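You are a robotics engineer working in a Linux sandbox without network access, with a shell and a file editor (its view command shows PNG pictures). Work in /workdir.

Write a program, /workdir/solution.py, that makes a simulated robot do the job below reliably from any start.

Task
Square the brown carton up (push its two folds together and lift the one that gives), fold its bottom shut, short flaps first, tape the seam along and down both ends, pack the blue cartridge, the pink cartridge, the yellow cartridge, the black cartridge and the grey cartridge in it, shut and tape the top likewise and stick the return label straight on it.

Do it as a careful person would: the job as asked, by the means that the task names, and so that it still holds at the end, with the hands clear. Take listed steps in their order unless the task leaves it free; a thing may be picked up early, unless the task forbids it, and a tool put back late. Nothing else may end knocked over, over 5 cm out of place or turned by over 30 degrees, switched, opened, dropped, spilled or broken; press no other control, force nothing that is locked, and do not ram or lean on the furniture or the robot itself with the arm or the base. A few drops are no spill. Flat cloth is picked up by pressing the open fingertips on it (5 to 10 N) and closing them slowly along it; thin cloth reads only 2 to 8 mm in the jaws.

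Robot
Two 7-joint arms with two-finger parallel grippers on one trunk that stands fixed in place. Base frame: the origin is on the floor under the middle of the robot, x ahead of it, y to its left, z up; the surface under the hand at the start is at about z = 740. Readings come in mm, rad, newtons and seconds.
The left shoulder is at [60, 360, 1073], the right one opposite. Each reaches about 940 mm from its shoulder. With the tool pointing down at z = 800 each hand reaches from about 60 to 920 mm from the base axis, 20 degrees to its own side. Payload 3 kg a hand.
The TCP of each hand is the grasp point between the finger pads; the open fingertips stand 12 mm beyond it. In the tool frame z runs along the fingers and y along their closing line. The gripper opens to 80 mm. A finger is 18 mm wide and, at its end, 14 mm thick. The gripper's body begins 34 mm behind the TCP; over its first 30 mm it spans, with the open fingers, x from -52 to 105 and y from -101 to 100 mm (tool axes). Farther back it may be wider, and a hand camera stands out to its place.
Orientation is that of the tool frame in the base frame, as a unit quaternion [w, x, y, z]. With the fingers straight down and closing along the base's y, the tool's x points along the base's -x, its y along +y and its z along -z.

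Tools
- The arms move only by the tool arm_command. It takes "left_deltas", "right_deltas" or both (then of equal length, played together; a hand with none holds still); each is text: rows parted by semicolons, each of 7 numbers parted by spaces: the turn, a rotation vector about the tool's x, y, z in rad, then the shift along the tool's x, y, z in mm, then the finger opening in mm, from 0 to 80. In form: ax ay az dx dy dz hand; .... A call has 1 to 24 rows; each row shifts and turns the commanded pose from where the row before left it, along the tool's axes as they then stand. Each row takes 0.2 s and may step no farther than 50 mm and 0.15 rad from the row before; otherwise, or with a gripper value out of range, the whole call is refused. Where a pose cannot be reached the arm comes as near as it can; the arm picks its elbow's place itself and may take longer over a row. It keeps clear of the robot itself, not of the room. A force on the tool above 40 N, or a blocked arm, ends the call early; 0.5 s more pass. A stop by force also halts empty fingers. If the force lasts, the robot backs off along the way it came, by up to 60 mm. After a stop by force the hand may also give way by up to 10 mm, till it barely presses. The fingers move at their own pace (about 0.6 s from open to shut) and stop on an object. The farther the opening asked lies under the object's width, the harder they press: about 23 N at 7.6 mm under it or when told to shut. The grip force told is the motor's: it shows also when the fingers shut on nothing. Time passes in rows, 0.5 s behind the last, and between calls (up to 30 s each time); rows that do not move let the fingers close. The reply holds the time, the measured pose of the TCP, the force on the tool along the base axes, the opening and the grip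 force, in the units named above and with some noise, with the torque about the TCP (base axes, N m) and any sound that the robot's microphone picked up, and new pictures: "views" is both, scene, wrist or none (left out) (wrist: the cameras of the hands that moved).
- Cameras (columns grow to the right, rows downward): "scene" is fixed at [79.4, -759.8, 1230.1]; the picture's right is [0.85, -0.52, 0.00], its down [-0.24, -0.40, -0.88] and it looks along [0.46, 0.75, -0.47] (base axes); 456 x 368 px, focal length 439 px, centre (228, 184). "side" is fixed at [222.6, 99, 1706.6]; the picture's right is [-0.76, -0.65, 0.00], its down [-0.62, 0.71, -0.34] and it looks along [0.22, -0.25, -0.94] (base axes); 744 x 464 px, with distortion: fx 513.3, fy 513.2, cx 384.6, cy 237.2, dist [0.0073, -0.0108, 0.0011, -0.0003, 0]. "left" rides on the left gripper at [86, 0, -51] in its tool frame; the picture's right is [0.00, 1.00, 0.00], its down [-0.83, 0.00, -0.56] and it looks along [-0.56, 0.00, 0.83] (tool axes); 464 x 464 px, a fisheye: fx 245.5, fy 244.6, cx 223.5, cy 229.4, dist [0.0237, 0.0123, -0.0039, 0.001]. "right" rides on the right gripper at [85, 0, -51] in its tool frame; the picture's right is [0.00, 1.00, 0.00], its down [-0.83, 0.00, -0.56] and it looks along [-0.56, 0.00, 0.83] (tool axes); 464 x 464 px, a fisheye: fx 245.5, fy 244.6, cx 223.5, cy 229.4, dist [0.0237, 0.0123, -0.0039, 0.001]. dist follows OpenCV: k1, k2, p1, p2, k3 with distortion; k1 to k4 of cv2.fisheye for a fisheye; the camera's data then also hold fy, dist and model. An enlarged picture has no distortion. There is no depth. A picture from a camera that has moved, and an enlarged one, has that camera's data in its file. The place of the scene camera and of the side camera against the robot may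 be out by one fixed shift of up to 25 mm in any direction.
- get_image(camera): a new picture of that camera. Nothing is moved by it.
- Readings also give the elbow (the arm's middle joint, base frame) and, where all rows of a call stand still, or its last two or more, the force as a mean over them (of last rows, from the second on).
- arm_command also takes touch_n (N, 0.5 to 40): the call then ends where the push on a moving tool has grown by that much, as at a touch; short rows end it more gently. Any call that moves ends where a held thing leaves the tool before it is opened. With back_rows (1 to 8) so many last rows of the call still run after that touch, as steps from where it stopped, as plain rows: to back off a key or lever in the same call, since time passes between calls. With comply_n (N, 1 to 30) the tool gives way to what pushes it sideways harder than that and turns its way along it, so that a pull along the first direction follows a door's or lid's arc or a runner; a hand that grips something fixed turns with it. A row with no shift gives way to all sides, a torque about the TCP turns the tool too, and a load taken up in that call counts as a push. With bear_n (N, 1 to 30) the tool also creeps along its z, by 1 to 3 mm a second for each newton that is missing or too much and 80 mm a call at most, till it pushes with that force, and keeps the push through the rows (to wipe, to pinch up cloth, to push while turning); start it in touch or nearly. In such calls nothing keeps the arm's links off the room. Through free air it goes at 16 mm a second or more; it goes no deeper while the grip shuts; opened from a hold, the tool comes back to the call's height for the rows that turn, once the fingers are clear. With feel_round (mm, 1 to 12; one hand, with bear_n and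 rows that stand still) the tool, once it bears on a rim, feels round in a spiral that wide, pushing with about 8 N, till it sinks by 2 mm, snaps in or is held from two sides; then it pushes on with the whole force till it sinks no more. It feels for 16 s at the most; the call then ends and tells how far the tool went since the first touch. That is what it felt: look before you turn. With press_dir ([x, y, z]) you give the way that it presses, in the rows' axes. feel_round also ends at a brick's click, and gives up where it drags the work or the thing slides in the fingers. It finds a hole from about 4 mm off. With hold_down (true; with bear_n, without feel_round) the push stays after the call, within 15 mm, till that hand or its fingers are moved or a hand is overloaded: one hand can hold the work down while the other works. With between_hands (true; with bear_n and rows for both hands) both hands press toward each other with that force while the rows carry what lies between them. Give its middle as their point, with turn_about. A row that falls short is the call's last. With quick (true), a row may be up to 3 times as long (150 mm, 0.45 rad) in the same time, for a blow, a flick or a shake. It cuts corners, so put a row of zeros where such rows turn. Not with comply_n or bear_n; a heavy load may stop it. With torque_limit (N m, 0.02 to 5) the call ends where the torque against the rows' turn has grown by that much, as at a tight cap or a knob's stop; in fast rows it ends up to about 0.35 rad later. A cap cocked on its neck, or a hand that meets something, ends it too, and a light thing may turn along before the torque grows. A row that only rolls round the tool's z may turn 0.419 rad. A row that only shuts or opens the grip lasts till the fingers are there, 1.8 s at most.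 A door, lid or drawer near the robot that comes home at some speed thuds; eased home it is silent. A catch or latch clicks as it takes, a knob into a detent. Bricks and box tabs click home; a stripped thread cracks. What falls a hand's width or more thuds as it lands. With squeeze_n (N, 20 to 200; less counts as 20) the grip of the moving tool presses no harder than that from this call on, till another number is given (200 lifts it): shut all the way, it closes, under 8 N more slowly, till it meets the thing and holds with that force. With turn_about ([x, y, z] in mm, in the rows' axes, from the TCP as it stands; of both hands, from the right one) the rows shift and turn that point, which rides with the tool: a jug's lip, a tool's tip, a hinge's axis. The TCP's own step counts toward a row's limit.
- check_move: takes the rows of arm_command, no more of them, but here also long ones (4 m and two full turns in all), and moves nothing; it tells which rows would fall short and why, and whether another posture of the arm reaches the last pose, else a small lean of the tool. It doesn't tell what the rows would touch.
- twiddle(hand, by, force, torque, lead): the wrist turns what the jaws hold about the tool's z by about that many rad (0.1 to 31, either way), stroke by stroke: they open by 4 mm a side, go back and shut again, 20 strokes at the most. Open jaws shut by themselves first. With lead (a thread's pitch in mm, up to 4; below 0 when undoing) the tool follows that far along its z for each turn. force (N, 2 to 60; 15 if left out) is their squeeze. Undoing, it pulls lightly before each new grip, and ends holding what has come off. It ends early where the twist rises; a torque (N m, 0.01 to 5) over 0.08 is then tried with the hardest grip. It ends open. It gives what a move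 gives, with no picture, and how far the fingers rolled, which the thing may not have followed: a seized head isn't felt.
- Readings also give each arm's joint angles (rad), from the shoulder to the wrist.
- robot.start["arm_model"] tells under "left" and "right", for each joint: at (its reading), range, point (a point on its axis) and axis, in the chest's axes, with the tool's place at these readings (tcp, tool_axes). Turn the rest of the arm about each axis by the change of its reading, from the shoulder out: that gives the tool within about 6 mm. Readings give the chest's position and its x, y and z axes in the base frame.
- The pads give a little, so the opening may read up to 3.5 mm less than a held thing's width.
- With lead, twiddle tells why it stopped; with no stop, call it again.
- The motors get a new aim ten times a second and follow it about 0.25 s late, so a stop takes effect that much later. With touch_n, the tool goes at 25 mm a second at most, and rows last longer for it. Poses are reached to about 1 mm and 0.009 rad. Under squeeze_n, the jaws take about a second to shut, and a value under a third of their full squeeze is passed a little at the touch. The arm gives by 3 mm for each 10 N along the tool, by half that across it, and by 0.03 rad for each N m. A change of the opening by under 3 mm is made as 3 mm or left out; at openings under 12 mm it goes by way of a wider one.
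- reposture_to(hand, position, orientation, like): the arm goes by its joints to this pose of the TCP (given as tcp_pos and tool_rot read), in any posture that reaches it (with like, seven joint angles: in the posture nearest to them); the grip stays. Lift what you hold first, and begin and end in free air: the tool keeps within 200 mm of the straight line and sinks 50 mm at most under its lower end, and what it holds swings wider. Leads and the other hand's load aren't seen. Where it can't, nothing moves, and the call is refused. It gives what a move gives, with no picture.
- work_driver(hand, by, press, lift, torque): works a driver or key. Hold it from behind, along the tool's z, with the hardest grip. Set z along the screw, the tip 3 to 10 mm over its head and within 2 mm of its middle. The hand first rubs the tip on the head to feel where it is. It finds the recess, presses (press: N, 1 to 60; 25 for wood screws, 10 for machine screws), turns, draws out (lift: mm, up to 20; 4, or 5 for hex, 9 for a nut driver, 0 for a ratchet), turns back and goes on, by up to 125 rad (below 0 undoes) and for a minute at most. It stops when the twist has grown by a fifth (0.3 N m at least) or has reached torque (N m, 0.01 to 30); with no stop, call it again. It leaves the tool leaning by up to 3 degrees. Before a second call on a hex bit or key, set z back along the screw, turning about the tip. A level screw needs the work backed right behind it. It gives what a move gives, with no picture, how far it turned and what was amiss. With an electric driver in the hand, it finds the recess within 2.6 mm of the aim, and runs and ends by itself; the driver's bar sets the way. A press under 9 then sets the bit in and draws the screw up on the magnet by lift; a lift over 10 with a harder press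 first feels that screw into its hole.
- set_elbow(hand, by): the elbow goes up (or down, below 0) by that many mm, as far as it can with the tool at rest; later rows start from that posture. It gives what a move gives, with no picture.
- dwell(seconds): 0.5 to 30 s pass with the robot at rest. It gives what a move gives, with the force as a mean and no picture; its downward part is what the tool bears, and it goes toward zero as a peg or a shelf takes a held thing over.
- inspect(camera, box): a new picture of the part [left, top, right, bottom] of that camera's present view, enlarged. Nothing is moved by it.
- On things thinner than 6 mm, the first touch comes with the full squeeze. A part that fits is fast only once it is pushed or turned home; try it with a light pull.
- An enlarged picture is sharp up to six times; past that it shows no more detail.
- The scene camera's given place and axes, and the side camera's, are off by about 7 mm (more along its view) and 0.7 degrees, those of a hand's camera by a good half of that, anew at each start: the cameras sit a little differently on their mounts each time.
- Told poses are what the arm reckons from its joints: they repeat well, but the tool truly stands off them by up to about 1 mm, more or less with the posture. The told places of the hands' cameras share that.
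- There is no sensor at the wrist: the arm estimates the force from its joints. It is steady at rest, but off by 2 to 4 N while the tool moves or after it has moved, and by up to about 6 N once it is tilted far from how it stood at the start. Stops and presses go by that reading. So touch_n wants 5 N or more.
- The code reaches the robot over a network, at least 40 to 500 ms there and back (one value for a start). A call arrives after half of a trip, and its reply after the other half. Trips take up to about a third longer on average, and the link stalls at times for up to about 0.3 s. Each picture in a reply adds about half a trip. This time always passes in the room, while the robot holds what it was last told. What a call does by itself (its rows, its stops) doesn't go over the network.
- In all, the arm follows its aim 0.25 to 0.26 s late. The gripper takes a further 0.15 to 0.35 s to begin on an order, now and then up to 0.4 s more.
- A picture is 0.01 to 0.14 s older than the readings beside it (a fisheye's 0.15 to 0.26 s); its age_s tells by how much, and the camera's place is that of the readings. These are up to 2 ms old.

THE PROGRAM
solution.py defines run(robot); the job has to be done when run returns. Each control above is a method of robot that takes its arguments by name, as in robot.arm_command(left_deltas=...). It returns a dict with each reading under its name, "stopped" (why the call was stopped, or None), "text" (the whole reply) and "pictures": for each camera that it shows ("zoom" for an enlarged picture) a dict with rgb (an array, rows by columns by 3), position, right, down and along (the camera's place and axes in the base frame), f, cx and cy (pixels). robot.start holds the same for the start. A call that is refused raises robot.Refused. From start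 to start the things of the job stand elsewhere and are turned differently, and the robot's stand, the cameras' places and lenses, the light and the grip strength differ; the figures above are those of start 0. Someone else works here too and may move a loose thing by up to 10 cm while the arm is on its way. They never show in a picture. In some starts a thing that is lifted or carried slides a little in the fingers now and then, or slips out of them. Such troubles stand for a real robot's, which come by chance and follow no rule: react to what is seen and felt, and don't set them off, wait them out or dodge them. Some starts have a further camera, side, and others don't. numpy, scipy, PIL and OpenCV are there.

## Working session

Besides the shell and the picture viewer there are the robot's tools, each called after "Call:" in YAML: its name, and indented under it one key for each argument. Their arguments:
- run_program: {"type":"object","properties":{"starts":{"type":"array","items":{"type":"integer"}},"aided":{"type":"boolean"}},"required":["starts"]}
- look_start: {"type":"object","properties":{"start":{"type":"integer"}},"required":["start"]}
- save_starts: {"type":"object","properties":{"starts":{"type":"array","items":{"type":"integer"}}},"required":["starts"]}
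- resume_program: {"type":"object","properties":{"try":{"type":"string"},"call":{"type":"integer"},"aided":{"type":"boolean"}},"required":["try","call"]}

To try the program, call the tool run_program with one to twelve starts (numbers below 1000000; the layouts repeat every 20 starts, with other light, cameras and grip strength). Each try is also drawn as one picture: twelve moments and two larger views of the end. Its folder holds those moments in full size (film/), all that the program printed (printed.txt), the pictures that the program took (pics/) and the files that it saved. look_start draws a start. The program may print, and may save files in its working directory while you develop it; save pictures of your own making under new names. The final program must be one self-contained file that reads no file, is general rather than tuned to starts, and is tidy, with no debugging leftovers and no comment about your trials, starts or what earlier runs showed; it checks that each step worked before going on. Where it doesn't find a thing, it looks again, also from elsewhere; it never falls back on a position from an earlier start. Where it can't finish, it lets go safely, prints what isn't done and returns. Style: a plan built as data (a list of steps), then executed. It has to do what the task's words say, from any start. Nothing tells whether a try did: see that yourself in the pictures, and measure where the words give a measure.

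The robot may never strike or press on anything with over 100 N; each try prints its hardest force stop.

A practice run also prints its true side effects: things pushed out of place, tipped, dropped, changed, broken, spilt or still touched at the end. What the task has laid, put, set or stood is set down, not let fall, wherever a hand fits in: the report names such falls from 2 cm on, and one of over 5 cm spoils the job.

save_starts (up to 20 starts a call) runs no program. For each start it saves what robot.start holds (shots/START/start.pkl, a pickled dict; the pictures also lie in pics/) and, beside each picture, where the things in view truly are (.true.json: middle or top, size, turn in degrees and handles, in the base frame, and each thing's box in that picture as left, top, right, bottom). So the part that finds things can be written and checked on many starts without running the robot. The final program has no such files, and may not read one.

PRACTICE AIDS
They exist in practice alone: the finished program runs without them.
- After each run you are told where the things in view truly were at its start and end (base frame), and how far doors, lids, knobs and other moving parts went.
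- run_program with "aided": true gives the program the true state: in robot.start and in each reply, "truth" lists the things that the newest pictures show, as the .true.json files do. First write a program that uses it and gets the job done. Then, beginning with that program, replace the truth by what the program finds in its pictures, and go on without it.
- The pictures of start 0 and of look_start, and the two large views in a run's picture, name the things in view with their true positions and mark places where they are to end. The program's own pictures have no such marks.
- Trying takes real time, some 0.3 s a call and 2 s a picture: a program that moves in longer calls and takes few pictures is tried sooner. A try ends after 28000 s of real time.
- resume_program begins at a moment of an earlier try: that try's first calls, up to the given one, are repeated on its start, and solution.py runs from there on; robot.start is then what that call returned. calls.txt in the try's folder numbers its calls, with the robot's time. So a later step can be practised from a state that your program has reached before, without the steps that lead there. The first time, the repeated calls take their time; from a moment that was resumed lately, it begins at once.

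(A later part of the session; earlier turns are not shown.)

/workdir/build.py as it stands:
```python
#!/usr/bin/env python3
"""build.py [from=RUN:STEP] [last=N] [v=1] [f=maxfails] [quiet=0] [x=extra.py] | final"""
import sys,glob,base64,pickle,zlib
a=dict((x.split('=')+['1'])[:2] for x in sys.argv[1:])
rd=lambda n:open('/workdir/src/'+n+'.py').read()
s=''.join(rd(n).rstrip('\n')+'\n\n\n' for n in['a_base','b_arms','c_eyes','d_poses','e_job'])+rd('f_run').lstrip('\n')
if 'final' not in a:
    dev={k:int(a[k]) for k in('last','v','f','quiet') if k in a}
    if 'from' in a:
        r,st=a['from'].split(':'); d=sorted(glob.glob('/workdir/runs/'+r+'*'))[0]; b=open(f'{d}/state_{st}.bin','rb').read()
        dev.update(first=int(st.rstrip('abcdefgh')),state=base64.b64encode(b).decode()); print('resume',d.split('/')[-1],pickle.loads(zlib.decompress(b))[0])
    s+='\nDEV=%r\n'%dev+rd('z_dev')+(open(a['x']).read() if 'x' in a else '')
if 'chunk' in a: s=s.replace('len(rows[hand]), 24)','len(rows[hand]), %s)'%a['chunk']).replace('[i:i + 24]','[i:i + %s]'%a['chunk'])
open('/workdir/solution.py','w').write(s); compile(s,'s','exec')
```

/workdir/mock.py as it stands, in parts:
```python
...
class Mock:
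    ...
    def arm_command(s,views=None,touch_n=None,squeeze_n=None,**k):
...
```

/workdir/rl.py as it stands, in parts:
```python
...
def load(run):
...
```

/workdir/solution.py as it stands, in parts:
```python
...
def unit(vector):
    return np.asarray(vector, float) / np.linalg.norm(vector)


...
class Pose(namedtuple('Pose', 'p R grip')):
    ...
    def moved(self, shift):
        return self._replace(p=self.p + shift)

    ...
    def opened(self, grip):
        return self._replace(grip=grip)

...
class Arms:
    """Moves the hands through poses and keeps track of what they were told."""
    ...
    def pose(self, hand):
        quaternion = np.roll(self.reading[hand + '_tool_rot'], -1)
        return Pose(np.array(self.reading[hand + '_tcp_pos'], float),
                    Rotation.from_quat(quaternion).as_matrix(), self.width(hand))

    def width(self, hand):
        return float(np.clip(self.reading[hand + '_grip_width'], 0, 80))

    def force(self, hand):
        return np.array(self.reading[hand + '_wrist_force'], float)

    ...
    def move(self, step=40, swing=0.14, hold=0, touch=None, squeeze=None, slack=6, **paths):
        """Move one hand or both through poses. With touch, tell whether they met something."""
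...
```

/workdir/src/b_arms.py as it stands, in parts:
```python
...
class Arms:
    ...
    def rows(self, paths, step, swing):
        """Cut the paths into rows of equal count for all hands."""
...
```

```bash
cd /workdir && ls runs/118_start100/pics | grep png | tr '\n' ' '; echo; cat runs/118_start100/pics/$(ls runs/118_start100/pics | grep json | tail -1); echo; grep -n "def looking" -A12 src/*.py; grep -n "def tape_contrasts" -A32 src/c_eyes.py
```

```text
000_left.png 000_right.png 000_scene.png 000_side.png 006_left.png 007_right.png 012_left.png 013_right.png 018_left.png 019_right.png 024_left.png 025_right.png 030_left.png 031_right.png 046_left.png 047_right.png 066_left.png 067_right.png 093_left.png 094_right.png 107_left.png 108_right.png 126_left.png 127_right.png 140_left.png 141_right.png 154_left.png 155_right.png 167_left.png 168_right.png 173_right.png 188_right.png 191_right.png 194_right.png 196_right.png 198_right.png 202_left.png 203_right.png 217_left.png 218_right.png 222_right.png 224_right.png 227_right.png 229_right.png 231_right.png 251_right.png 256_right.png 261_left.png 262_right.png 274_left.png 275_right.png 279_right.png 287_right.png 294_right.png 313_right.png 341_right.png 352_right.png 357_left.png 358_right.png 369_left.png 370_right.png 375_left.png 376_right.png 391_left.png 392_right.png 403_left.png 404_right.png 408_left.png 410_left.png 413_left.png 434_left.png 435_right.png 439_left.png 441_left.png 443_left.png 465_left.png 466_right.png 470_left.png 472_left.png 474_left.png 496_left.png 497_right.png 501_left.png 503_left.png 505_left.png 518_left.png 519_right.png 523_left.png 525_left.png 527_left.png 531_left.png 533_left.png 535_left.png 557_left.png 558_right.png 562_left.png 564_left.png 566_left.png 588_left.png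 589_right.png 601_left.png 602_right.png 614_left.png 615_right.png 627_left.png 628_right.png 632_right.png 639_right.png 645_right.png 663_right.png 691_right.png 701_right.png 706_left.png 707_right.png 719_left.png 720_right.png 724_left.png 725_right.png 731_left.png 759_right.png 772_right.png 
{"position": [363.6, -214.0, 1071.1], "right": [0.0289, 0.9996, -0.0019], "down": [0.9636, -0.0274, 0.2658], "along": [0.2656, -0.0095, -0.964], "f": 245.5, "cx": 223.5, "cy": 229.4, "fy": 244.6, "dist": [0.0237, 0.0123, -0.0039, 0.001], "model": "fisheye", "age_s": 0.232}
src/c_eyes.py:629:def looking(place, back, height, dip=10):
src/c_eyes.py-630-    """An open hand whose camera looks along a place's yaw from behind and above it, and dip degrees over it."""
src/c_eyes.py-631-    tilt = np.degrees(np.arctan2(back, height)) + dip - CAMERA_TILT
src/c_eyes.py-632-    return pose_with(CAMERA, place.at(-back, 0, TABLE + height), leaning(-place.u, tilt, -place.u), 80)
src/c_eyes.py-633-
src/c_eyes.py-634-
src/c_eyes.py-635-def from_above(hand, spot):
src/c_eyes.py-636-    """Three looks straight down from round a spot, with the hand just higher than the open carton."""
src/c_eyes.py-637-    spot = spot._replace(yaw=-SIDE[hand] * np.interp(spot.x, [400, 800], [45, 125]))
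src/c_eyes.py-638-    return [looking(spot.shifted(u, w), 0, 292, 0) for u, w in ((-10, -80), (90, 0), (-10, 80))]
src/c_eyes.py-639-
src/c_eyes.py-640-
src/c_eyes.py-641-def from_three_sides(spot):
608:def tape_contrasts(views, box, rim):
609-    """How well the tape stands out from the card beside it, stretch by stretch of the seam and the end walls."""
610-    stretches = {'the seam at %d mm' % u: (box.at(u, 0, rim + CARD / 2), box.u, views.values())
611-                 for u in range(-99, 100, 18)}
612-    for hand, side in SIDE.items():
613-        for depth in (14, 32):
614-            spot = box.at(side * (LENGTH / 2 + CARD), 0, rim + CARD - depth)
615-            stretches['the %s end %d mm down' % (hand, depth)] = spot, Z, [views[hand]]
616-    across = np.arange(-50, 51, 2)
617-    strip, card = (np.abs(across) > 5) & (np.abs(across) < 19), np.abs(across) > 31
618-    contrasts = {}
619-    for name, (spot, along, seeing) in stretches.items():
620-        points = spot + np.linspace(-2, 2, 5)[:, None, None] * along + across[None, :, None] * box.w
621-        lights = [np.log(view.sample(points)[0].mean(0) + 0.05) for view in seeing]
622-        contrasts[name] = max(np.linalg.norm(np.median(light[strip], 0) - np.median(light[card], 0))
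623-                              for light in lights)
624-    return contrasts
625-
626-
627-# ------------------------------------------------------------------ looking
628-
629-def looking(place, back, height, dip=10):
630-    """An open hand whose camera looks along a place's yaw from behind and above it, and dip degrees over it."""
631-    tilt = np.degrees(np.arctan2(back, height)) + dip - CAMERA_TILT
632-    return pose_with(CAMERA, place.at(-back, 0, TABLE + height), leaning(-place.u, tilt, -place.u), 80)
633-
634-
635-def from_above(hand, spot):
636-    """Three looks straight down from round a spot, with the hand just higher than the open carton."""
637-    spot = spot._replace(yaw=-SIDE[hand] * np.interp(spot.x, [400, 800], [45, 125]))
638-    return [looking(spot.shifted(u, w), 0, 292, 0) for u, w in ((-10, -80), (90, 0), (-10, 80))]
639-
640-
```

```bash
cd /workdir && cat > tp.py <<'E'
import sys,glob,json,numpy as np
from PIL import Image, ImageDraw
ds=sorted(glob.glob('runs/%s_*'%sys.argv[1])); rows=[]
for d in ds:
    got={}
    for j in sorted(glob.glob(d+'/pics/*_left.json')+glob.glob(d+'/pics/*_right.json')):
        c=json.load(open(j)); t=np.degrees(np.arccos(-c['along'][2])); z=c['position'][2]; h='left' if 'left' in j else 'right'
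        if abs(t-49.3)<2.5 and abs(z-1107)<6: got['bottom',h]=j
        if abs(t-55.6)<2.5 and abs(z-1033.5)<6: got['top',h]=j
    row=[]
    for k in (('bottom','left'),('bottom','right'),('top','left'),('top','right')):
        im=Image.open(got[k][:-4]+'png').convert('RGB').crop((134,190,314,370)).resize((200,200),Image.LANCZOS) if k in got else Image.new('RGB',(200,200))
        ImageDraw.Draw(im).text((3,3),'%s %s %s'%(d.split('start')[1],*k),fill=(255,0,0)); row.append(im)
    rows.append(row)
c=Image.new('RGB',(1600,200*-(-len(rows)//2)))
for k,r in enumerate(rows):
    for i,im in enumerate(r): c.paste(im,(k%2*800+i*200,k//2*200))
c.save('v/tp.png')
E
python3 tp.py 118
```

```text
(no output)
```

View /workdir/v/tp.png

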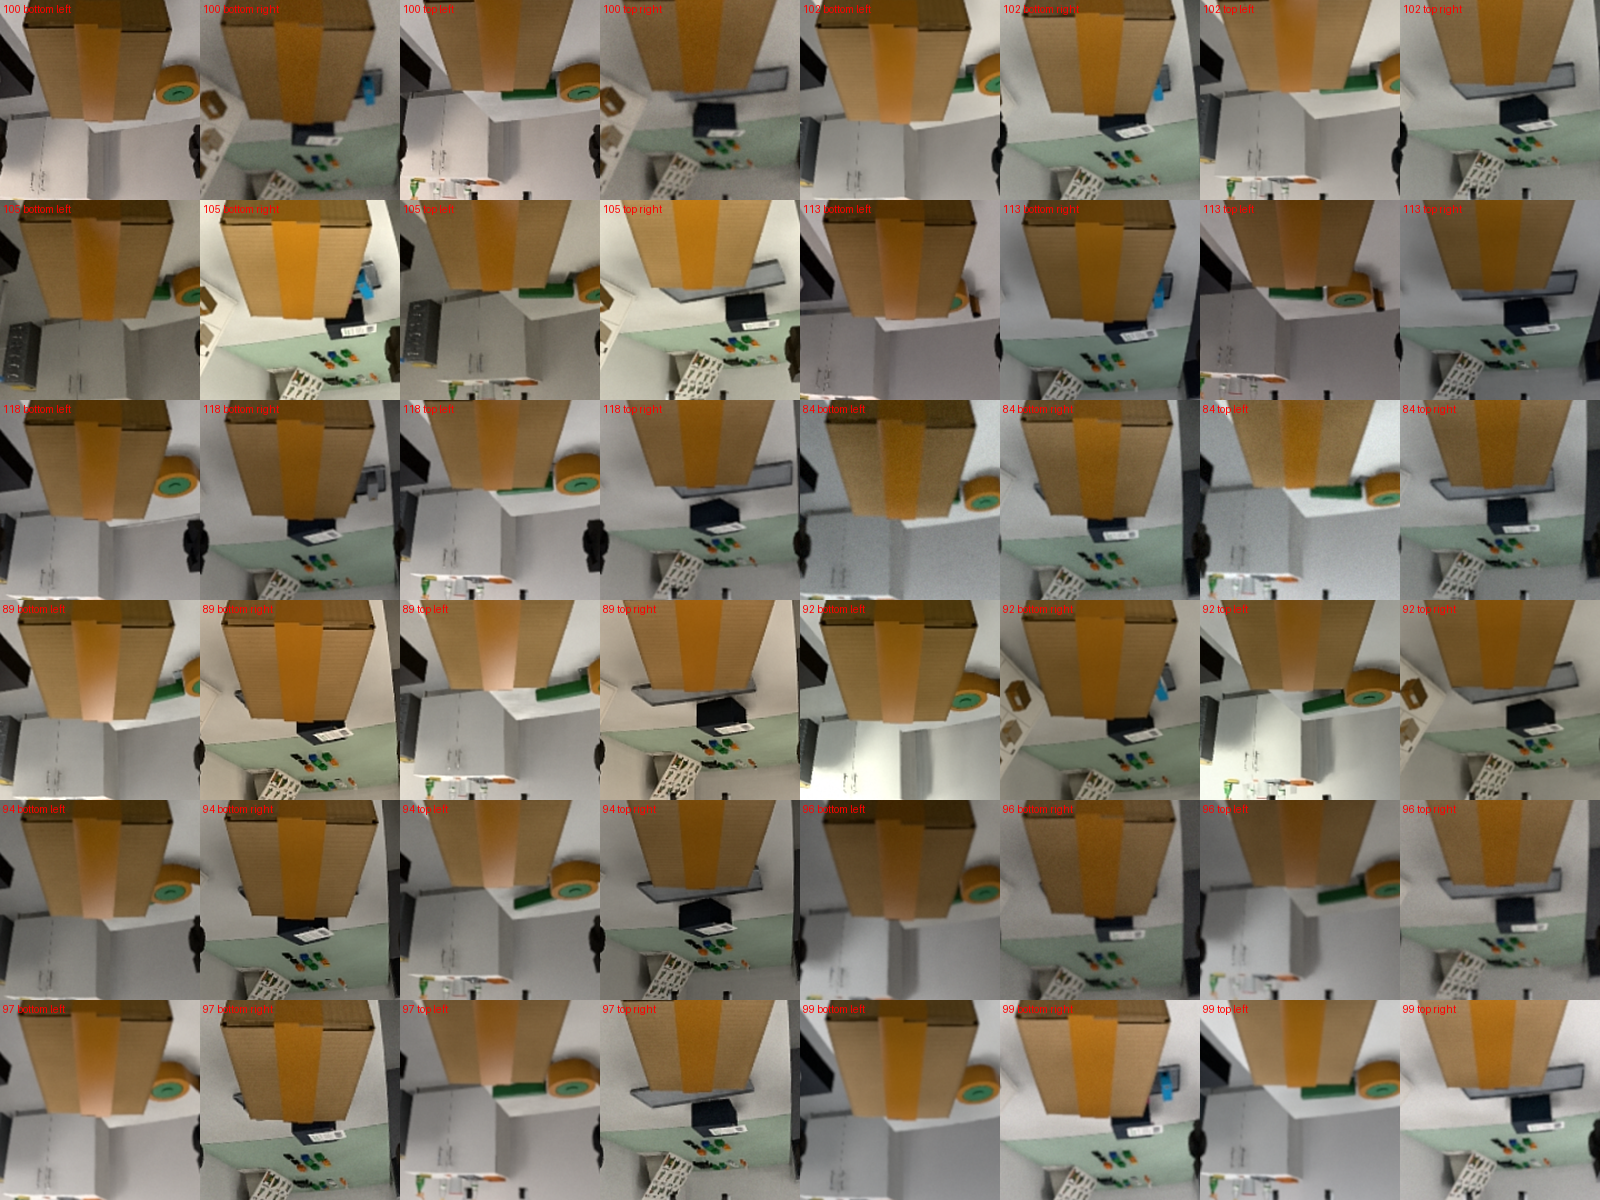

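```bash
cd /workdir && sed -i 's/crop((134,190,314,370))/crop((124,100,324,300))/; s/\.resize((200,200),Image.LANCZOS)/.rotate(180).point(lambda v:int(255*(v\/255)**0.7))/' tp.py && python3 tp.py 118
```

```text
(no output)
```

View /workdir/v/tp.png

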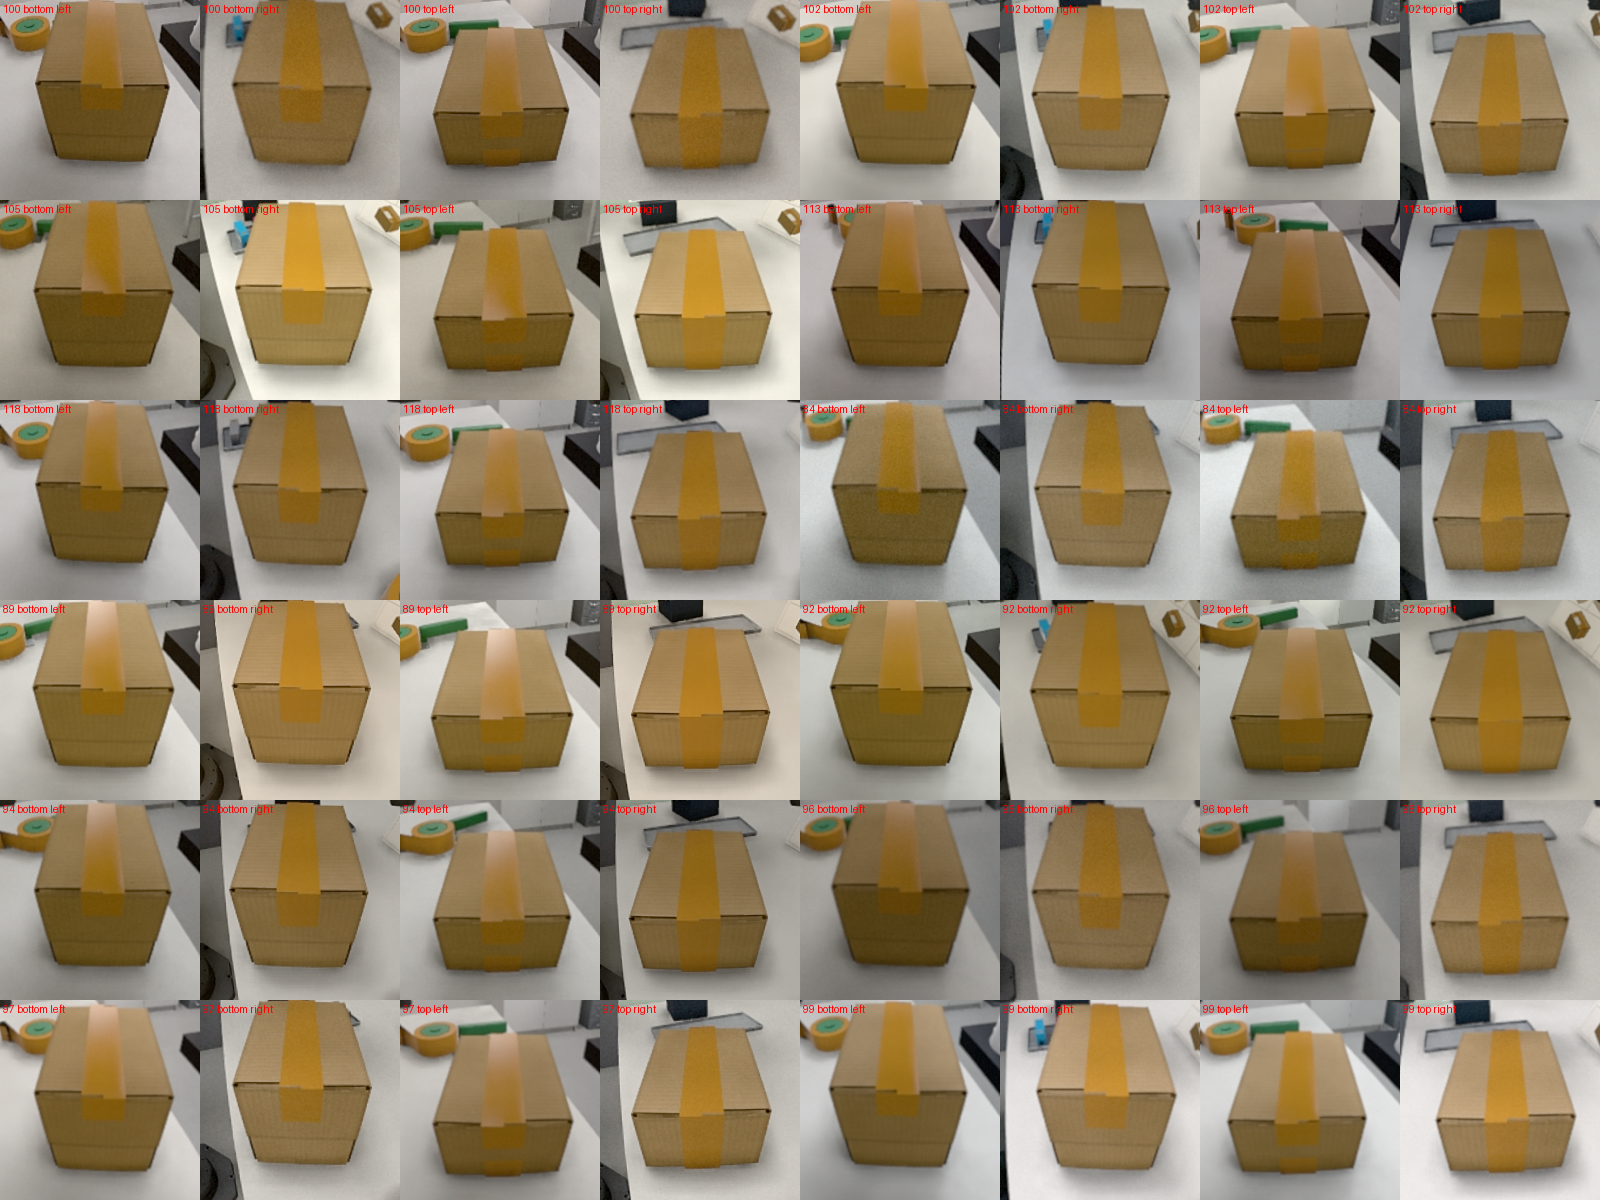

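```bash
cd /workdir && ./build.py final && cat >> solution.py <<'E'


def run(robot):
    np.set_printoptions(precision=1, suppress=True, linewidth=200)
    s = robot.start
    print(sorted(s))
    p = np.array(s['left_tcp_pos']); R = Rotation.from_quat(np.roll(s['left_tool_rot'], -1)).as_matrix()
    print(p, R.T * 100, s['left_wrist_force'], s['left_grip_width'], s['left_joint angles'])
    robot.get_image(camera='left')
    d = R.T @ np.array([0, 0, 10.])
    for k in range(2):
        r = robot.arm_command(views='wrist', left_deltas='0 0 0 %f %f %f 0;' % tuple(d * (k == 0)) + ';'.join(['0 0 0 0 0 0 0'] * 5))
        print(r['text'][:900])
E
```

```text
(no output)
```

Call:
resume_program:
  try: "118_start89"
  call: 554

```text
start 89: the program ran to its end; ended at 1378 s after 3 calls; force stops 0; side effects: return label is still touched; picture: runs/119_start89/film.png
truly, at the start (base frame, mm): brown carton middle [512.0, -173.0, 742.0], turned -76.0 degrees; blue cartridge middle [439.0, 30.0, 764.0], turned -87.0 degrees; brown carton inside top [468.0, -183.0, 818.0], turned -76.0 degrees; pink cartridge middle [495.0, 31.0, 764.0], turned -92.0 degrees; yellow cartridge middle [551.0, 33.0, 764.0], turned -88.0 degrees; black cartridge middle [607.0, 34.0, 764.0], turned -86.0 degrees; grey cartridge middle [663.0, 35.0, 764.0], turned -91.0 degrees; return label middle [482.0, 180.0, 815.0], turned -81.0 degrees; label feeder middle [514.0, 186.0, 777.0], turned -81.0 degrees; brown carton back bottom flap middle [461.0, -339.0, 751.0], turned to 0.0 degrees (shut 90.0, open 0.0); brown carton back wall middle [547.0, -318.0, 751.0], turned to 178.0 degrees (shut 90.0, open 0.0); brown carton front bottom flap middle [425.0,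 -194.0, 742.0], turned to 0.0 degrees (shut 90.0, open 0.0); brown carton left bottom flap middle [421.0, -159.0, 748.0], turned to 0.0 degrees (shut 90.0, open 0.0); brown carton left wall middle [503.0, -138.0, 748.0], turned to 2.0 degrees (shut 90.0, open 0.0); brown carton right bottom flap middle [473.0, -373.0, 744.0], turned to -0.0 degrees (shut 90.0, open 0.0); brown carton right wall middle [556.0, -353.0, 744.0], turned to 2.0 degrees (shut 90.0, open 0.0)
truly, at the end (base frame, mm): brown carton middle [508.0, -289.0, 792.0], turned -109.0 degrees; blue cartridge middle [381.0, -246.0, 765.0], turned -109.0 degrees; brown carton inside top [436.0, -264.0, 748.0], turned -109.0 degrees; pink cartridge middle [491.0, -292.0, 766.0], turned -109.0 degrees; yellow cartridge middle [468.0, -284.0, 766.0], turned -110.0 degrees; black cartridge middle [447.0, -270.0, 767.0], turned -110.0 degrees; grey cartridge middle [425.0, -260.0, 767.0], turned -110.0 degrees; return label middle [468.0, 177.0, 844.0], turned -80.0 degrees; label feeder middle [514.0, 185.0, 777.0], turned -81.0 degrees; cartridge tray middle [551.0, 33.0, 747.0], turned -89.0 degrees; brown carton left wall middle [471.0, -160.0, 792.0], turned to 88.4 degrees (shut 90.0, open 0.0); brown carton left top flap middle [460.0, -197.0, 838.0], turned to 92.0 degrees (shut 90.0, open 0.0); brown carton left bottom flap middle [460.0, -197.0, 745.0], turned to 89.7 degrees (shut 90.0, open 0.0); green tape gun middle [569.0, -565.0, 769.0], turned 6.0 degrees; brown carton right top flap middle [410.0, -336.0, 839.0], turned to 90.0 degrees (shut 90.0, open 0.0); brown carton right wall middle [399.0, -372.0, 792.0], turned to 88.4 degrees (shut 90.0, open 0.0)
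truly, parts that move: brown carton back bottom flap turns from 90 (shut) to 0 (open) degrees: 0 at the start, -2.1 to 90.3 on the way, 90 at the end; brown carton back wall turns from 90 (shut) to 0 (open) degrees: 178 at the start, 45.1 to 178 on the way, 91.6 at the end; brown carton front bottom flap turns from 90 (shut) to 0 (open) degrees: 0 at the start, 0 to 90.4 on the way, 90 at the end; brown carton left bottom flap turns from 90 (shut) to 0 (open) degrees: 0 at the start, 0 to 151.9 on the way, 89.7 at the end; brown carton left wall turns from 90 (shut) to 0 (open) degrees: 2 at the start, 2 to 97.3 on the way, 88.4 at the end; brown carton right bottom flap turns from 90 (shut) to 0 (open) degrees: -0 at the start, -0 to 147.5 on the way, 89.7 at the end; brown carton right wall turns from 90 (shut) to 0 (open) degrees: 2 at the start, 2 to 134.9 on the way, 88.4 at the end; brown carton back top flap turns from 90 (shut) to 0 (open) degrees: 0 at the start, -141.5 to 90.3 on the way, 90.3 at the end
['arm_model', 'chest axes', 'chest position', "left joints allow a turn about the tool's z of", 'left_elbow', 'left_finger_force', 'left_ft_torque', 'left_grip_width', 'left_joint angles', 'left_mean force', 'left_tcp_pos', 'left_tool_rot', 'left_wrist_force', 'pictures', 'right_elbow', 'right_finger_force', 'right_ft_torque', 'right_grip_width', 'right_joint angles', 'right_mean force', 'right_tcp_pos', 'right_tool_rot', 'right_wrist_force', 'stopped', 'text', 'time_s']
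[440.  173.3 826.7] [[-15.5  98.8  -0. ]
 [ 85.6  13.4  49.9]
 [ 49.3   7.7 -86.7]] [-0.8, -1.6, 2.9] 13.9 [0.658, 0.192, -0.26, 2.588, -1.913, 0.236, 0.869]
time_s: 1375.3
left_tcp_pos: [444.1, 174.0, 843.4]
left_tool_rot: [0.177, 0.623, 0.734, 0.205]
left_wrist_force: [7.7, 3.1, 20.0]
left_mean force: [6.24, 2.22, 17.2]
left_ft_torque: [-0.12, -0.33, 0.18]
left_grip_width: 0.3
left_finger_force: 45.2
left_joint angles: [0.661, 0.14, -0.269, 2.609, -1.868, 0.255, 0.817]
left_elbow: [169.9, 302.0, 1375.0]
right_tcp_pos: [399.6, -650.2, 1089.9]
right_tool_rot: [-0.001, 0.0, 1.0, 0.001]
right_wrist_force: [-1.5, 0.4, 0.1]
right_mean force: [-1.0, -0.04, 0.12]
right_ft_torque: [0.18, -0.09, -0.04]
right_grip_width: 80.0
right_finger_force: 0.2
right_joint angles: [-0.684, -0.316, -0.021, 2.361, -0.007, 1.1, -0.702]
right_elbow: [42.9, -348.9, 1399.1]
left joints allow a turn about the tool's z of: [5.76, -1.222]
chest position: [-0.1, -0.2, 1073.0]
chest axes: [[1.0, 0.0, 0.0001], [0.0, 1.0, 0.0], [-0.0001, 0.0, 1.0]]
time_s: 1377.7
left_tcp_pos: [442.9, 173.7, 843.2]
left_tool_rot: [0.177, 0.623, 0.735, 0.202]
left_wrist_force: [5.4, 2.6, 19.9]
left_mean force: [5.64, 2.69, 20.44]
left_ft_torque: [-0.11, -0.19, 0.2]
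left_grip_width: 0.3
left_finger_force: 44.4
left_joint angles: [0.661, 0.138, -0.269, 2.611, -1.868, 0.25, 0.819]
left_elbow: [169.9, 302.0, 1375.0]
right_tcp_pos: [399.6, -650.2, 1089.9]
right_tool_rot: [-0.001, 0.0, 1.0, 0.001]
right_wrist_force: [-1.5, 0.5, 0.2]
right_mean force: [-1.62, 0.46, 0.07]
right_ft_torque: [0.17, -0.08, -0.03]
right_grip_width: 80.0
right_finger_force: 0.1
right_joint angles: [-0.684, -0.316, -0.021, 2.361, -0.007, 1.1, -0.702]
right_elbow: [42.9, -348.9, 1399.1]
left joints allow a turn about the tool's z of: [5.76, -1.222]
chest position: [-0.1, -0.2, 1073.0]
chest axes: [[1.0, 0.0, 0.0001], [0.0, 1.0, 0.0], [-0.0001, 0.0, 1.0]]
```

```bash
cd /workdir && ./build.py final && cmp solution.py old/final_118.py && ls runs/119_start89/pics runs/119_start89/film && python3 -c "
from PIL import Image
import glob
fs=sorted(glob.glob('runs/119_start89/pics/*left.png'))[-3:]+[sorted(glob.glob('runs/119_start89/film/*.png'))[-1]]
ims=[Image.open(f).convert('RGB') for f in fs]; print(fs,[i.size for i in ims])
c=Image.new('RGB',(sum(i.width for i in ims),max(i.height for i in ims))); x=0
for i in ims: c.paste(i,(x,0)); x+=i.width
c.save('v/m.png')"
```

```text
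runs/119_start89/film:
00_0s.png
01_72s.png
02_111s.png
03_163s.png
04_238s.png
05_334s.png
06_464s.png
07_645s.png
08_886s.png
09_1039s.png
10_1214s.png
11_1378s.png

runs/119_start89/pics:
612_left.json
612_left.png
613_left.json
613_left.png
614_left.json
614_left.png
['runs/119_start89/pics/612_left.png', 'runs/119_start89/pics/613_left.png', 'runs/119_start89/pics/614_left.png', 'runs/119_start89/film/11_1378s.png'] [(464, 464), (464, 464), (464, 464), (640, 400)]
```

View /workdir/v/m.png

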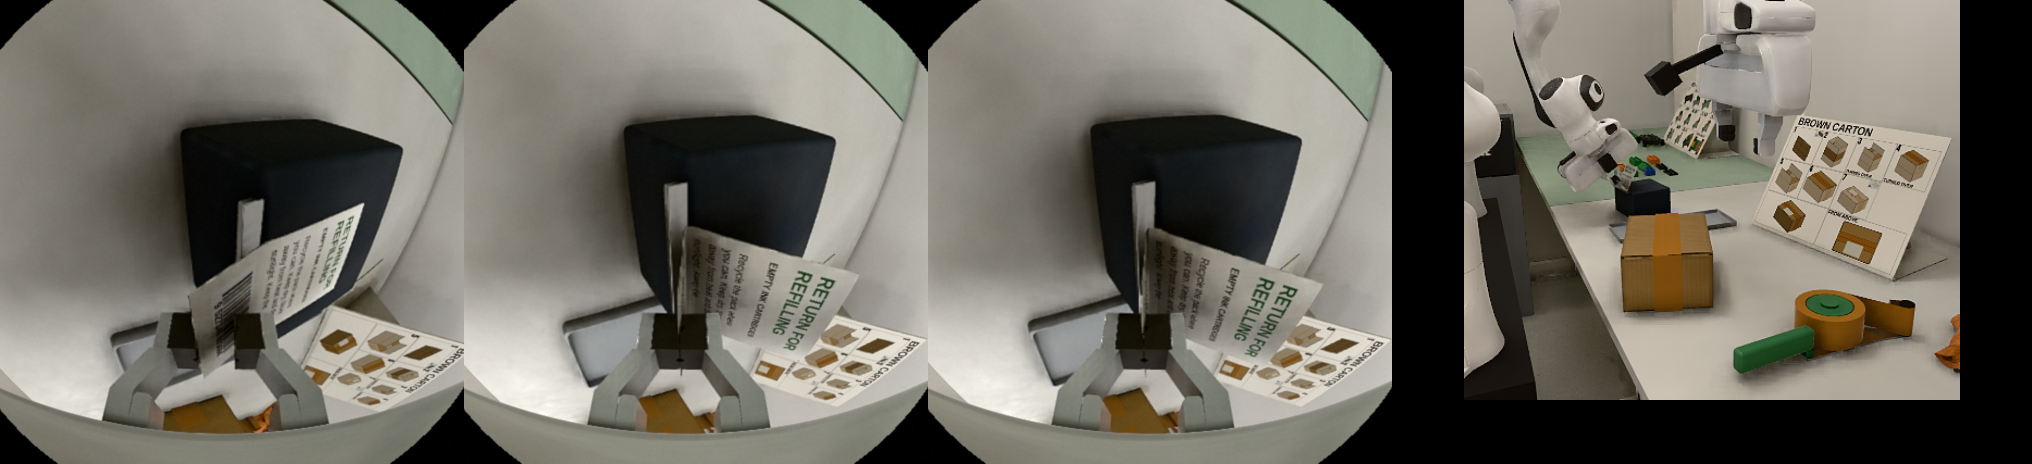

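```bash
cd /workdir && for f in runs/1[01]*/printed.txt; do awk -v n=$(basename $(dirname $f)) '/^#24/{p=1;c=0;next} /^#25/{p=0} p&&/ l \[/&&c<3{c++; print n, $0}' $f; done | cut -c1-120 | tail -70
```

```text
103_start56    557 l [588 206 965] F[-1  0 -1] g79.4  
103_start58    542 l [ 498  -66 1070] F[1 1 0] g79.9  
103_start58    543 l [ 483  199 1070] F[0 1 0] g79.9 RP 
103_start58    544 l [483 198 965] F[-1  0  1] g79.9  
103_start59    544 l [ 493  -37 1070] F[-2  1  1] g80.1  
103_start59    545 l [ 387  239 1069] F[0 0 1] g80.1 RP 
103_start59    546 l [387 239 965] F[-1  2  1] g80.1  
108_start60    548 l [439 280 840] F[ 0 -4 -2] g39.7  
108_start60    550 l [457 272 826] F[-6 -3  0] g14.1  
108_start60    551 l [461 270 842] F[ 6 -6 11] g2.2/30  
108_start62    556 l [446 171 843] F[ 8  4 17] g0.4/45  
108_start62    564 l [ 410 -220  870] F[-1  1 10] g0.2/45  
108_start62    565 l [ 410 -220  870] F[ 0  1 10] g0.2/45  
108_start63    569 l [ 632  -56 1070] F[-4  4 -1] g80.1  
108_start63    578 l [608 183 842] F[4 2 9] g1.7/27  
108_start63    581 l [ 547 -212 1000] F[-2  5 -2] g0.3/28 RP 
108_start64    630 l [497 238 842] F[ 6  0 12] g0.4/28  
108_start65    609 l [412 101 841] F[ 4  0 13] g2.7/32  
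108_start65    612 l [ 406 -323 1000] F[-4 -1  0] g0.4/32 RP 
108_start66    566 l [522 228 843] F[ 5 -3 12] g0.5/32  
108_start66    577 l [ 468 -192  896] F[-1 -2 -4] g8.4  
108_start67    556 l [ 548 -104 1070] F[ 3 -3 -2] g80.0  
108_start67    565 l [526 168 843] F[10  0 13] g0.3/45  
108_start67    568 l [ 450 -253 1000] F[ 4 -2 -1] g0.3/45 RP 
108_start68    689 l [367 149 840] F[ 4  5 13] g3.2/31  
108_start68    695 l [ 412 -243  869] F[-1  2  5] g0.3/31  
108_start68    696 l [ 412 -243  869] F[-1  1  5] g0.3/31  
108_start70    579 l [ 412 -224  870] F[2 3 3] g0.3/28  
108_start70    580 l [ 412 -224  870] F[2 4 3] g0.3/28  
108_start70    585 l [ 425 -187  896] F[ 3  3 -2] g8.6  
108_start71    568 l [419 149 843] F[ 8  0 17] g0.3/43  
108_start71    576 l [ 413 -258  869] F[-1 -1  4] g0.3/43  
108_start71    577 l [ 413 -258  869] F[-1 -1  5] g0.3/43  
114_start64    549 l [498 240 842] F[ 7  0 13] g1.5/28  
114_start64    555 l [ 454 -170  869] F[ 1 -3  5] g0.4/28  
114_start64    556 l [ 454 -170  869] F[ 0 -2  5] g0.4/29  
114_start69    552 l [440 173 826] F[-2 -4  1] g14.0  
114_start69    553 l [443 174 841] F[ 3  2 12] g2.8/29  
114_start69    558 l [ 412 -207  869] F[-1  0  5] g0.2/28  
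114_start72    608 l [433 176 841] F[ 7  3 12] g2.2/31  
114_start72    616 l [ 412 -231  869] F[0 1 5] g0.3/30  
114_start72    617 l [ 412 -231  869] F[1 1 5] g0.3/31  
114_start74    593 l [532 166 840] F[5 3 7] g3.1/24  
114_start74    598 l [ 456 -202  869] F[0 0 6] g0.2/24  
114_start74    599 l [ 456 -202  869] F[0 0 6] g0.2/24  
114_start75    588 l [371 124 844] F[3 1 2] g0.2/41  stopped in row 5 (left hand): the force on the tool passed its limi
114_start75    648 l [395 169 827] F[-4  5  1] g21.6/33  
114_start75    649 l [399 167 837] F[ 5  2 -8] g17.9/42  
114_start75    650 l [410 167 882] F[1 1 0] g0.0/33  stopped in row 11 (left hand): the held thing left the tool; the co
114_start76    711 l [582 202 843] F[ 7 -1 12] g0.5/30  
114_start76    716 l [ 552 -217  869] F[-2 -1  5] g0.3/30  
114_start76    717 l [ 552 -217  869] F[-2 -1  5] g0.3/30  
114_start77    561 l [ 466  188 1000] F[-4  0 -2] g80.0 RP 
114_start77    562 l [467 188 840] F[-4  0  0] g40.0  
114_start77    563 l [486 188 818] F[-4  0 -1] g40.0  
114_start78    551 l [477 199 842] F[ 9  4 11] g1.5/34  
114_start78    554 l [ 403 -219 1002] F[-1  0 -4] g0.2/33  
114_start78    555 l [ 404 -218  951] F[-2  0 -4] g0.2/34  
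114_start78    614 l [498 228 828] F[-8 -4  2] g22.2/28  
114_start78    615 l [497 228 836] F[-7 -6  0] g13.5/31  
114_start78    616 l [508 236 869] F[-1  0  0] g0.4  stopped in row 7 (left hand): the held thing left the tool; the com
114_start79    555 l [382 234 840] F[ 6  0 12] g1.9/33  
114_start79    558 l [ 401 -190 1000] F[2 3 2] g0.2/33 RP 
114_start79    560 l [ 407 -170  870] F[1 1 8] g0.2/33  
114_start81    634 l [426 129 843] F[ 8  4 16] g0.4/45  
114_start81    638 l [ 405 -203 1000] F[ 1  0 -5] g0.2/44 RP 
114_start81    639 l [ 404 -282 1000] F[ 0  0 -4] g0.2/44  
114_start85    587 l [410 101 826] F[-3  1 -3] g14.4  
114_start85    588 l [415 100 841] F[10 -2  6] g2.0/31  
114_start85    593 l [ 415 -303  869] F[-2  2  5] g0.2/30  
```

```bash
cd /workdir && cat > xlp.py <<'E'


def run(robot):
    np.set_printoptions(precision=1, suppress=True, linewidth=200)
    s = robot.start
    class R:
        start = dict(s); Refused = robot.Refused
        def __getattr__(self, n): return getattr(robot, n)
    arms = Arms(R())
    p = arms.pose('left'); u = unit(p.R[:, 2] * [1, 1, 0])
    at = lambda back, lift, grip: p.moved(-u * (back + 3) + Z * (lift - 8)).opened(grip)
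    def show(n): print(n, (arms.pose('left').p - p.p) @ u * -1 - 3, arms.pose('left').p[2] - p.p[2] + 8, arms.force('left'), arms.width('left'))
    try:
        arms.move(left=at(*ST, 0), hold=5); show('shut')
        robot.get_image(camera='left')
        arms.move(left=at(-10, 42, 0), step=5, hold=2); show('42')
        arms.move(left=at(-30, 107, 0), step=5, hold=2); show('107')
        robot.get_image(camera='left')
        print(arms.pose('left').p)
    except Trouble as e: print(e); show('stop')
E
./build.py final && (echo "ST=(-6,25)"; cat xlp.py) >> solution.py; awk '{if(p&&$1>300&&$1<420)printf "%s:%s:%.1f  ", $1, substr($4,1,3), $2-p; p=$2}' runs/118_start113/calls.txt
```

```text
301:arm:2.4  302:arm:2.1  303:arm:1.7  304:arm:2.3  305:rep:2.1  306:arm:2.4  307:arm:0.9  308:arm:2.4  309:arm:2.7  310:arm:2.8  311:arm:1.1  312:arm:2.2  313:arm:1.7  314:arm:2.2  315:rep:1.6  316:rep:2.3  317:arm:1.6  318:get:0.1  319:get:0.2  320:rep:2.5  321:rep:3.7  322:arm:1.5  323:get:0.1  324:arm:1.5  325:get:0.1  326:arm:2.3  327:get:0.1  328:arm:5.6  329:rep:3.4  330:arm:3.3  331:arm:2.4  332:arm:2.1  333:arm:1.6  334:arm:2.2  335:rep:1.7  336:arm:2.4  337:arm:0.8  338:arm:2.5  339:arm:1.4  340:arm:2.8  341:arm:1.1  342:arm:2.0  343:arm:1.6  344:arm:2.3  345:rep:2.2  346:rep:2.1  347:arm:2.2  348:get:0.1  349:get:0.2  350:rep:2.6  351:rep:3.8  352:arm:1.5  353:get:0.1  354:arm:1.5  355:get:0.1  356:arm:1.5  357:get:0.1  358:arm:5.8  359:rep:3.4  360:arm:3.2  361:arm:2.4  362:arm:2.3  363:arm:1.6  364:arm:2.2  365:rep:1.5  366:arm:2.5  367:arm:0.8  368:arm:2.5  369:arm:1.4  370:arm:2.2  371:arm:1.0  372:arm:2.1  373:arm:1.6  374:arm:2.2  375:rep:2.2  376:rep:2.2  377:arm:2.0  378:get:0.1  379:get:0.2  380:rep:2.5  381:rep:4.0  382:arm:1.5  383:get:0.1  384:arm:1.5  385:get:0.1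  386:arm:1.5  387:get:0.1  388:arm:4.5  389:rep:3.8  390:arm:3.2  391:arm:2.4  392:arm:2.1  393:arm:1.6  394:arm:2.2  395:rep:1.4  396:arm:2.5  397:arm:0.8  398:arm:2.5  399:arm:1.0  400:arm:1.4  401:arm:1.0  402:arm:2.1  403:arm:1.6  404:arm:2.3  405:rep:1.3  406:rep:2.2  407:arm:1.6  408:get:0.1  409:get:0.2  410:rep:2.8  411:rep:2.0  412:arm:2.5  413:arm:5.3  414:dwe:6.6  415:arm:3.3  416:arm:2.4  417:rep:2.5  418:rep:2.3  419:arm:0.8  
```

Call:
resume_program:
  try: "118_start89"
  call: 554

```text
start 89: the program ran to its end; ended at 1382 s after 5 calls; force stops 0; side effects: return label is still touched; picture: runs/120_start89/film.png
truly, at the start (base frame, mm): brown carton middle [512.0, -173.0, 742.0], turned -76.0 degrees; blue cartridge middle [439.0, 30.0, 764.0], turned -87.0 degrees; brown carton inside top [468.0, -183.0, 818.0], turned -76.0 degrees; pink cartridge middle [495.0, 31.0, 764.0], turned -92.0 degrees; yellow cartridge middle [551.0, 33.0, 764.0], turned -88.0 degrees; black cartridge middle [607.0, 34.0, 764.0], turned -86.0 degrees; grey cartridge middle [663.0, 35.0, 764.0], turned -91.0 degrees; return label middle [482.0, 180.0, 815.0], turned -81.0 degrees; label feeder middle [514.0, 186.0, 777.0], turned -81.0 degrees; brown carton back bottom flap middle [461.0, -339.0, 751.0], turned to 0.0 degrees (shut 90.0, open 0.0); brown carton back wall middle [547.0, -318.0, 751.0], turned to 178.0 degrees (shut 90.0, open 0.0); brown carton front bottom flap middle [425.0, -194.0, 742.0], turned to 0.0 degrees (shut 90.0, open 0.0); brown carton left bottom flap middle [421.0, -159.0, 748.0], turned to 0.0 degrees (shut 90.0, open 0.0); brown carton left wall middle [503.0, -138.0, 748.0], turned to 2.0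 degrees (shut 90.0, open 0.0); brown carton right bottom flap middle [473.0, -373.0, 744.0], turned to -0.0 degrees (shut 90.0, open 0.0); brown carton right wall middle [556.0, -353.0, 744.0], turned to 2.0 degrees (shut 90.0, open 0.0)
truly, at the end (base frame, mm): brown carton middle [508.0, -289.0, 792.0], turned -109.0 degrees; return label middle [490.0, 181.0, 878.0], turned -81.0 degrees; label feeder middle [514.0, 185.0, 777.0], turned -81.0 degrees; cartridge tray middle [551.0, 33.0, 747.0], turned -89.0 degrees; brown carton left wall middle [471.0, -160.0, 792.0], turned to 88.4 degrees (shut 90.0, open 0.0); brown carton left top flap middle [460.0, -197.0, 838.0], turned to 92.0 degrees (shut 90.0, open 0.0); green tape gun middle [569.0, -565.0, 769.0], turned 6.0 degrees; brown carton right top flap middle [410.0, -336.0, 839.0], turned to 90.0 degrees (shut 90.0, open 0.0); brown carton right wall middle [399.0, -372.0, 792.0], turned to 88.4 degrees (shut 90.0, open 0.0); brown carton back top flap middle [398.0, -256.0, 843.0], turned to 90.3 degrees (shut 90.0, open 0.0)
truly, parts that move: brown carton back bottom flap turns from 90 (shut) to 0 (open) degrees: 0 at the start, 0 to 90 on the way, 90 at the end; brown carton back wall turns from 90 (shut) to 0 (open) degrees: 178 at the start, 91.6 to 178 on the way, 91.6 at the end; brown carton front bottom flap turns from 90 (shut) to 0 (open) degrees: 0 at the start, 0 to 0 on the way, 0 at the end; brown carton left bottom flap turns from 90 (shut) to 0 (open) degrees: 0 at the start, 0 to 0 on the way, 0 at the end; brown carton left wall turns from 90 (shut) to 0 (open) degrees: 2 at the start, 2 to 88.4 on the way, 88.4 at the end; brown carton right bottom flap turns from 90 (shut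) to 0 (open) degrees: -0 at the start, -0 to -0 on the way, -0 at the end; brown carton right wall turns from 90 (shut) to 0 (open) degrees: 2 at the start, 2 to 88.4 on the way, 88.4 at the end; brown carton left top flap turns from 90 (shut) to 0 (open) degrees: 92 at the start, 92 to 92 on the way, 92 at the end
shut -6.945877590628308 26.399999999999977 [0.3 0.2 9.5] 0.3
42 -9.774082153622643 41.89999999999998 [-0.2 -1.4  2.1] 0.3
107 -30.12709437795975 106.5 [-0.2 -0.2  2.2] 0.3
[466.8 177.5 925.2]
```

```bash
cd /workdir && ./build.py final && (echo "ST=(-3,18)"; cat xlp.py) >> solution.py
```

```text
(no output)
```

Call:
resume_program:
  try: "118_start89"
  call: 554

```text
start 89: the program ran to its end; ended at 1375 s after 1 calls; force stops 1, the hardest at 40 N; side effects: return label is still touched; picture: runs/121_start89/film.png
truly, at the start (base frame, mm): brown carton middle [512.0, -173.0, 742.0], turned -76.0 degrees; blue cartridge middle [439.0, 30.0, 764.0], turned -87.0 degrees; brown carton inside top [468.0, -183.0, 818.0], turned -76.0 degrees; pink cartridge middle [495.0, 31.0, 764.0], turned -92.0 degrees; yellow cartridge middle [551.0, 33.0, 764.0], turned -88.0 degrees; black cartridge middle [607.0, 34.0, 764.0], turned -86.0 degrees; grey cartridge middle [663.0, 35.0, 764.0], turned -91.0 degrees; return label middle [482.0, 180.0, 815.0], turned -81.0 degrees; label feeder middle [514.0, 186.0, 777.0], turned -81.0 degrees; brown carton back bottom flap middle [461.0, -339.0, 751.0], turned to 0.0 degrees (shut 90.0, open 0.0); brown carton back wall middle [547.0, -318.0, 751.0], turned to 178.0 degrees (shut 90.0, open 0.0); brown carton front bottom flap middle [425.0, -194.0, 742.0], turned to 0.0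 degrees (shut 90.0, open 0.0); brown carton left bottom flap middle [421.0, -159.0, 748.0], turned to 0.0 degrees (shut 90.0, open 0.0); brown carton left wall middle [503.0, -138.0, 748.0], turned to 2.0 degrees (shut 90.0, open 0.0); brown carton right bottom flap middle [473.0, -373.0, 744.0], turned to -0.0 degrees (shut 90.0, open 0.0); brown carton right wall middle [556.0, -353.0, 744.0], turned to 2.0 degrees (shut 90.0, open 0.0)
truly, at the end (base frame, mm): brown carton middle [508.0, -289.0, 792.0], turned -109.0 degrees; return label middle [473.0, 178.0, 840.0], turned -81.0 degrees; label feeder middle [515.0, 186.0, 777.0], turned -81.0 degrees; cartridge tray middle [551.0, 33.0, 747.0], turned -89.0 degrees; brown carton left wall middle [471.0, -160.0, 792.0], turned to 88.4 degrees (shut 90.0, open 0.0); brown carton left top flap middle [460.0, -197.0, 838.0], turned to 92.0 degrees (shut 90.0, open 0.0); green tape gun middle [569.0, -565.0, 769.0], turned 6.0 degrees; brown carton right top flap middle [410.0, -336.0, 839.0], turned to 90.0 degrees (shut 90.0, open 0.0); brown carton right wall middle [399.0, -372.0, 792.0], turned to 88.4 degrees (shut 90.0, open 0.0); brown carton back wall middle [362.0, -243.0, 792.0], turned to 91.6 degrees (shut 90.0, open 0.0); brown carton back top flap middle [398.0, -256.0, 843.0], turned to 90.3 degrees (shut 90.0, open 0.0); brown carton back bottom flap middle [398.0, -256.0, 742.0], turned to 90.0 degrees (shut 90.0, open 0.0)
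truly, parts that move: brown carton back bottom flap turns from 90 (shut) to 0 (open) degrees: 0 at the start, 0 to 90 on the way, 90 at the end; brown carton back wall turns from 90 (shut) to 0 (open) degrees: 178 at the start, 91.6 to 178 on the way, 91.6 at the end; brown carton front bottom flap turns from 90 (shut) to 0 (open) degrees: 0 at the start, 0 to 0 on the way, 0 at the end; brown carton left bottom flap turns from 90 (shut) to 0 (open) degrees: 0 at the start, 0 to 0 on the way, 0 at the end; brown carton left wall turns from 90 (shut) to 0 (open) degrees: 2 at the start, 2 to 88.4 on the way, 88.4 at the end; brown carton right bottom flap turns from 90 (shut) to 0 (open) degrees: -0 at the start, -0 to -0 on the way, -0 at the end; brown carton right wall turns from 90 (shut) to 0 (open) degrees: 2 at the start, 2 to 88.4 on the way, 88.4 at the end; brown carton left top flap turns from 90 (shut) to 0 (open) degrees: 92 at the start, 92 to 92 on the way, 92 at the end
stopped in row 4 (left hand): the force on the tool passed its limit at 40 N (the readings are from after the stop); the commanded pose is now the measured one
stop -6.405680188986031 24.59999999999991 [ 2.3 -0.4  7.2] 0.0
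```

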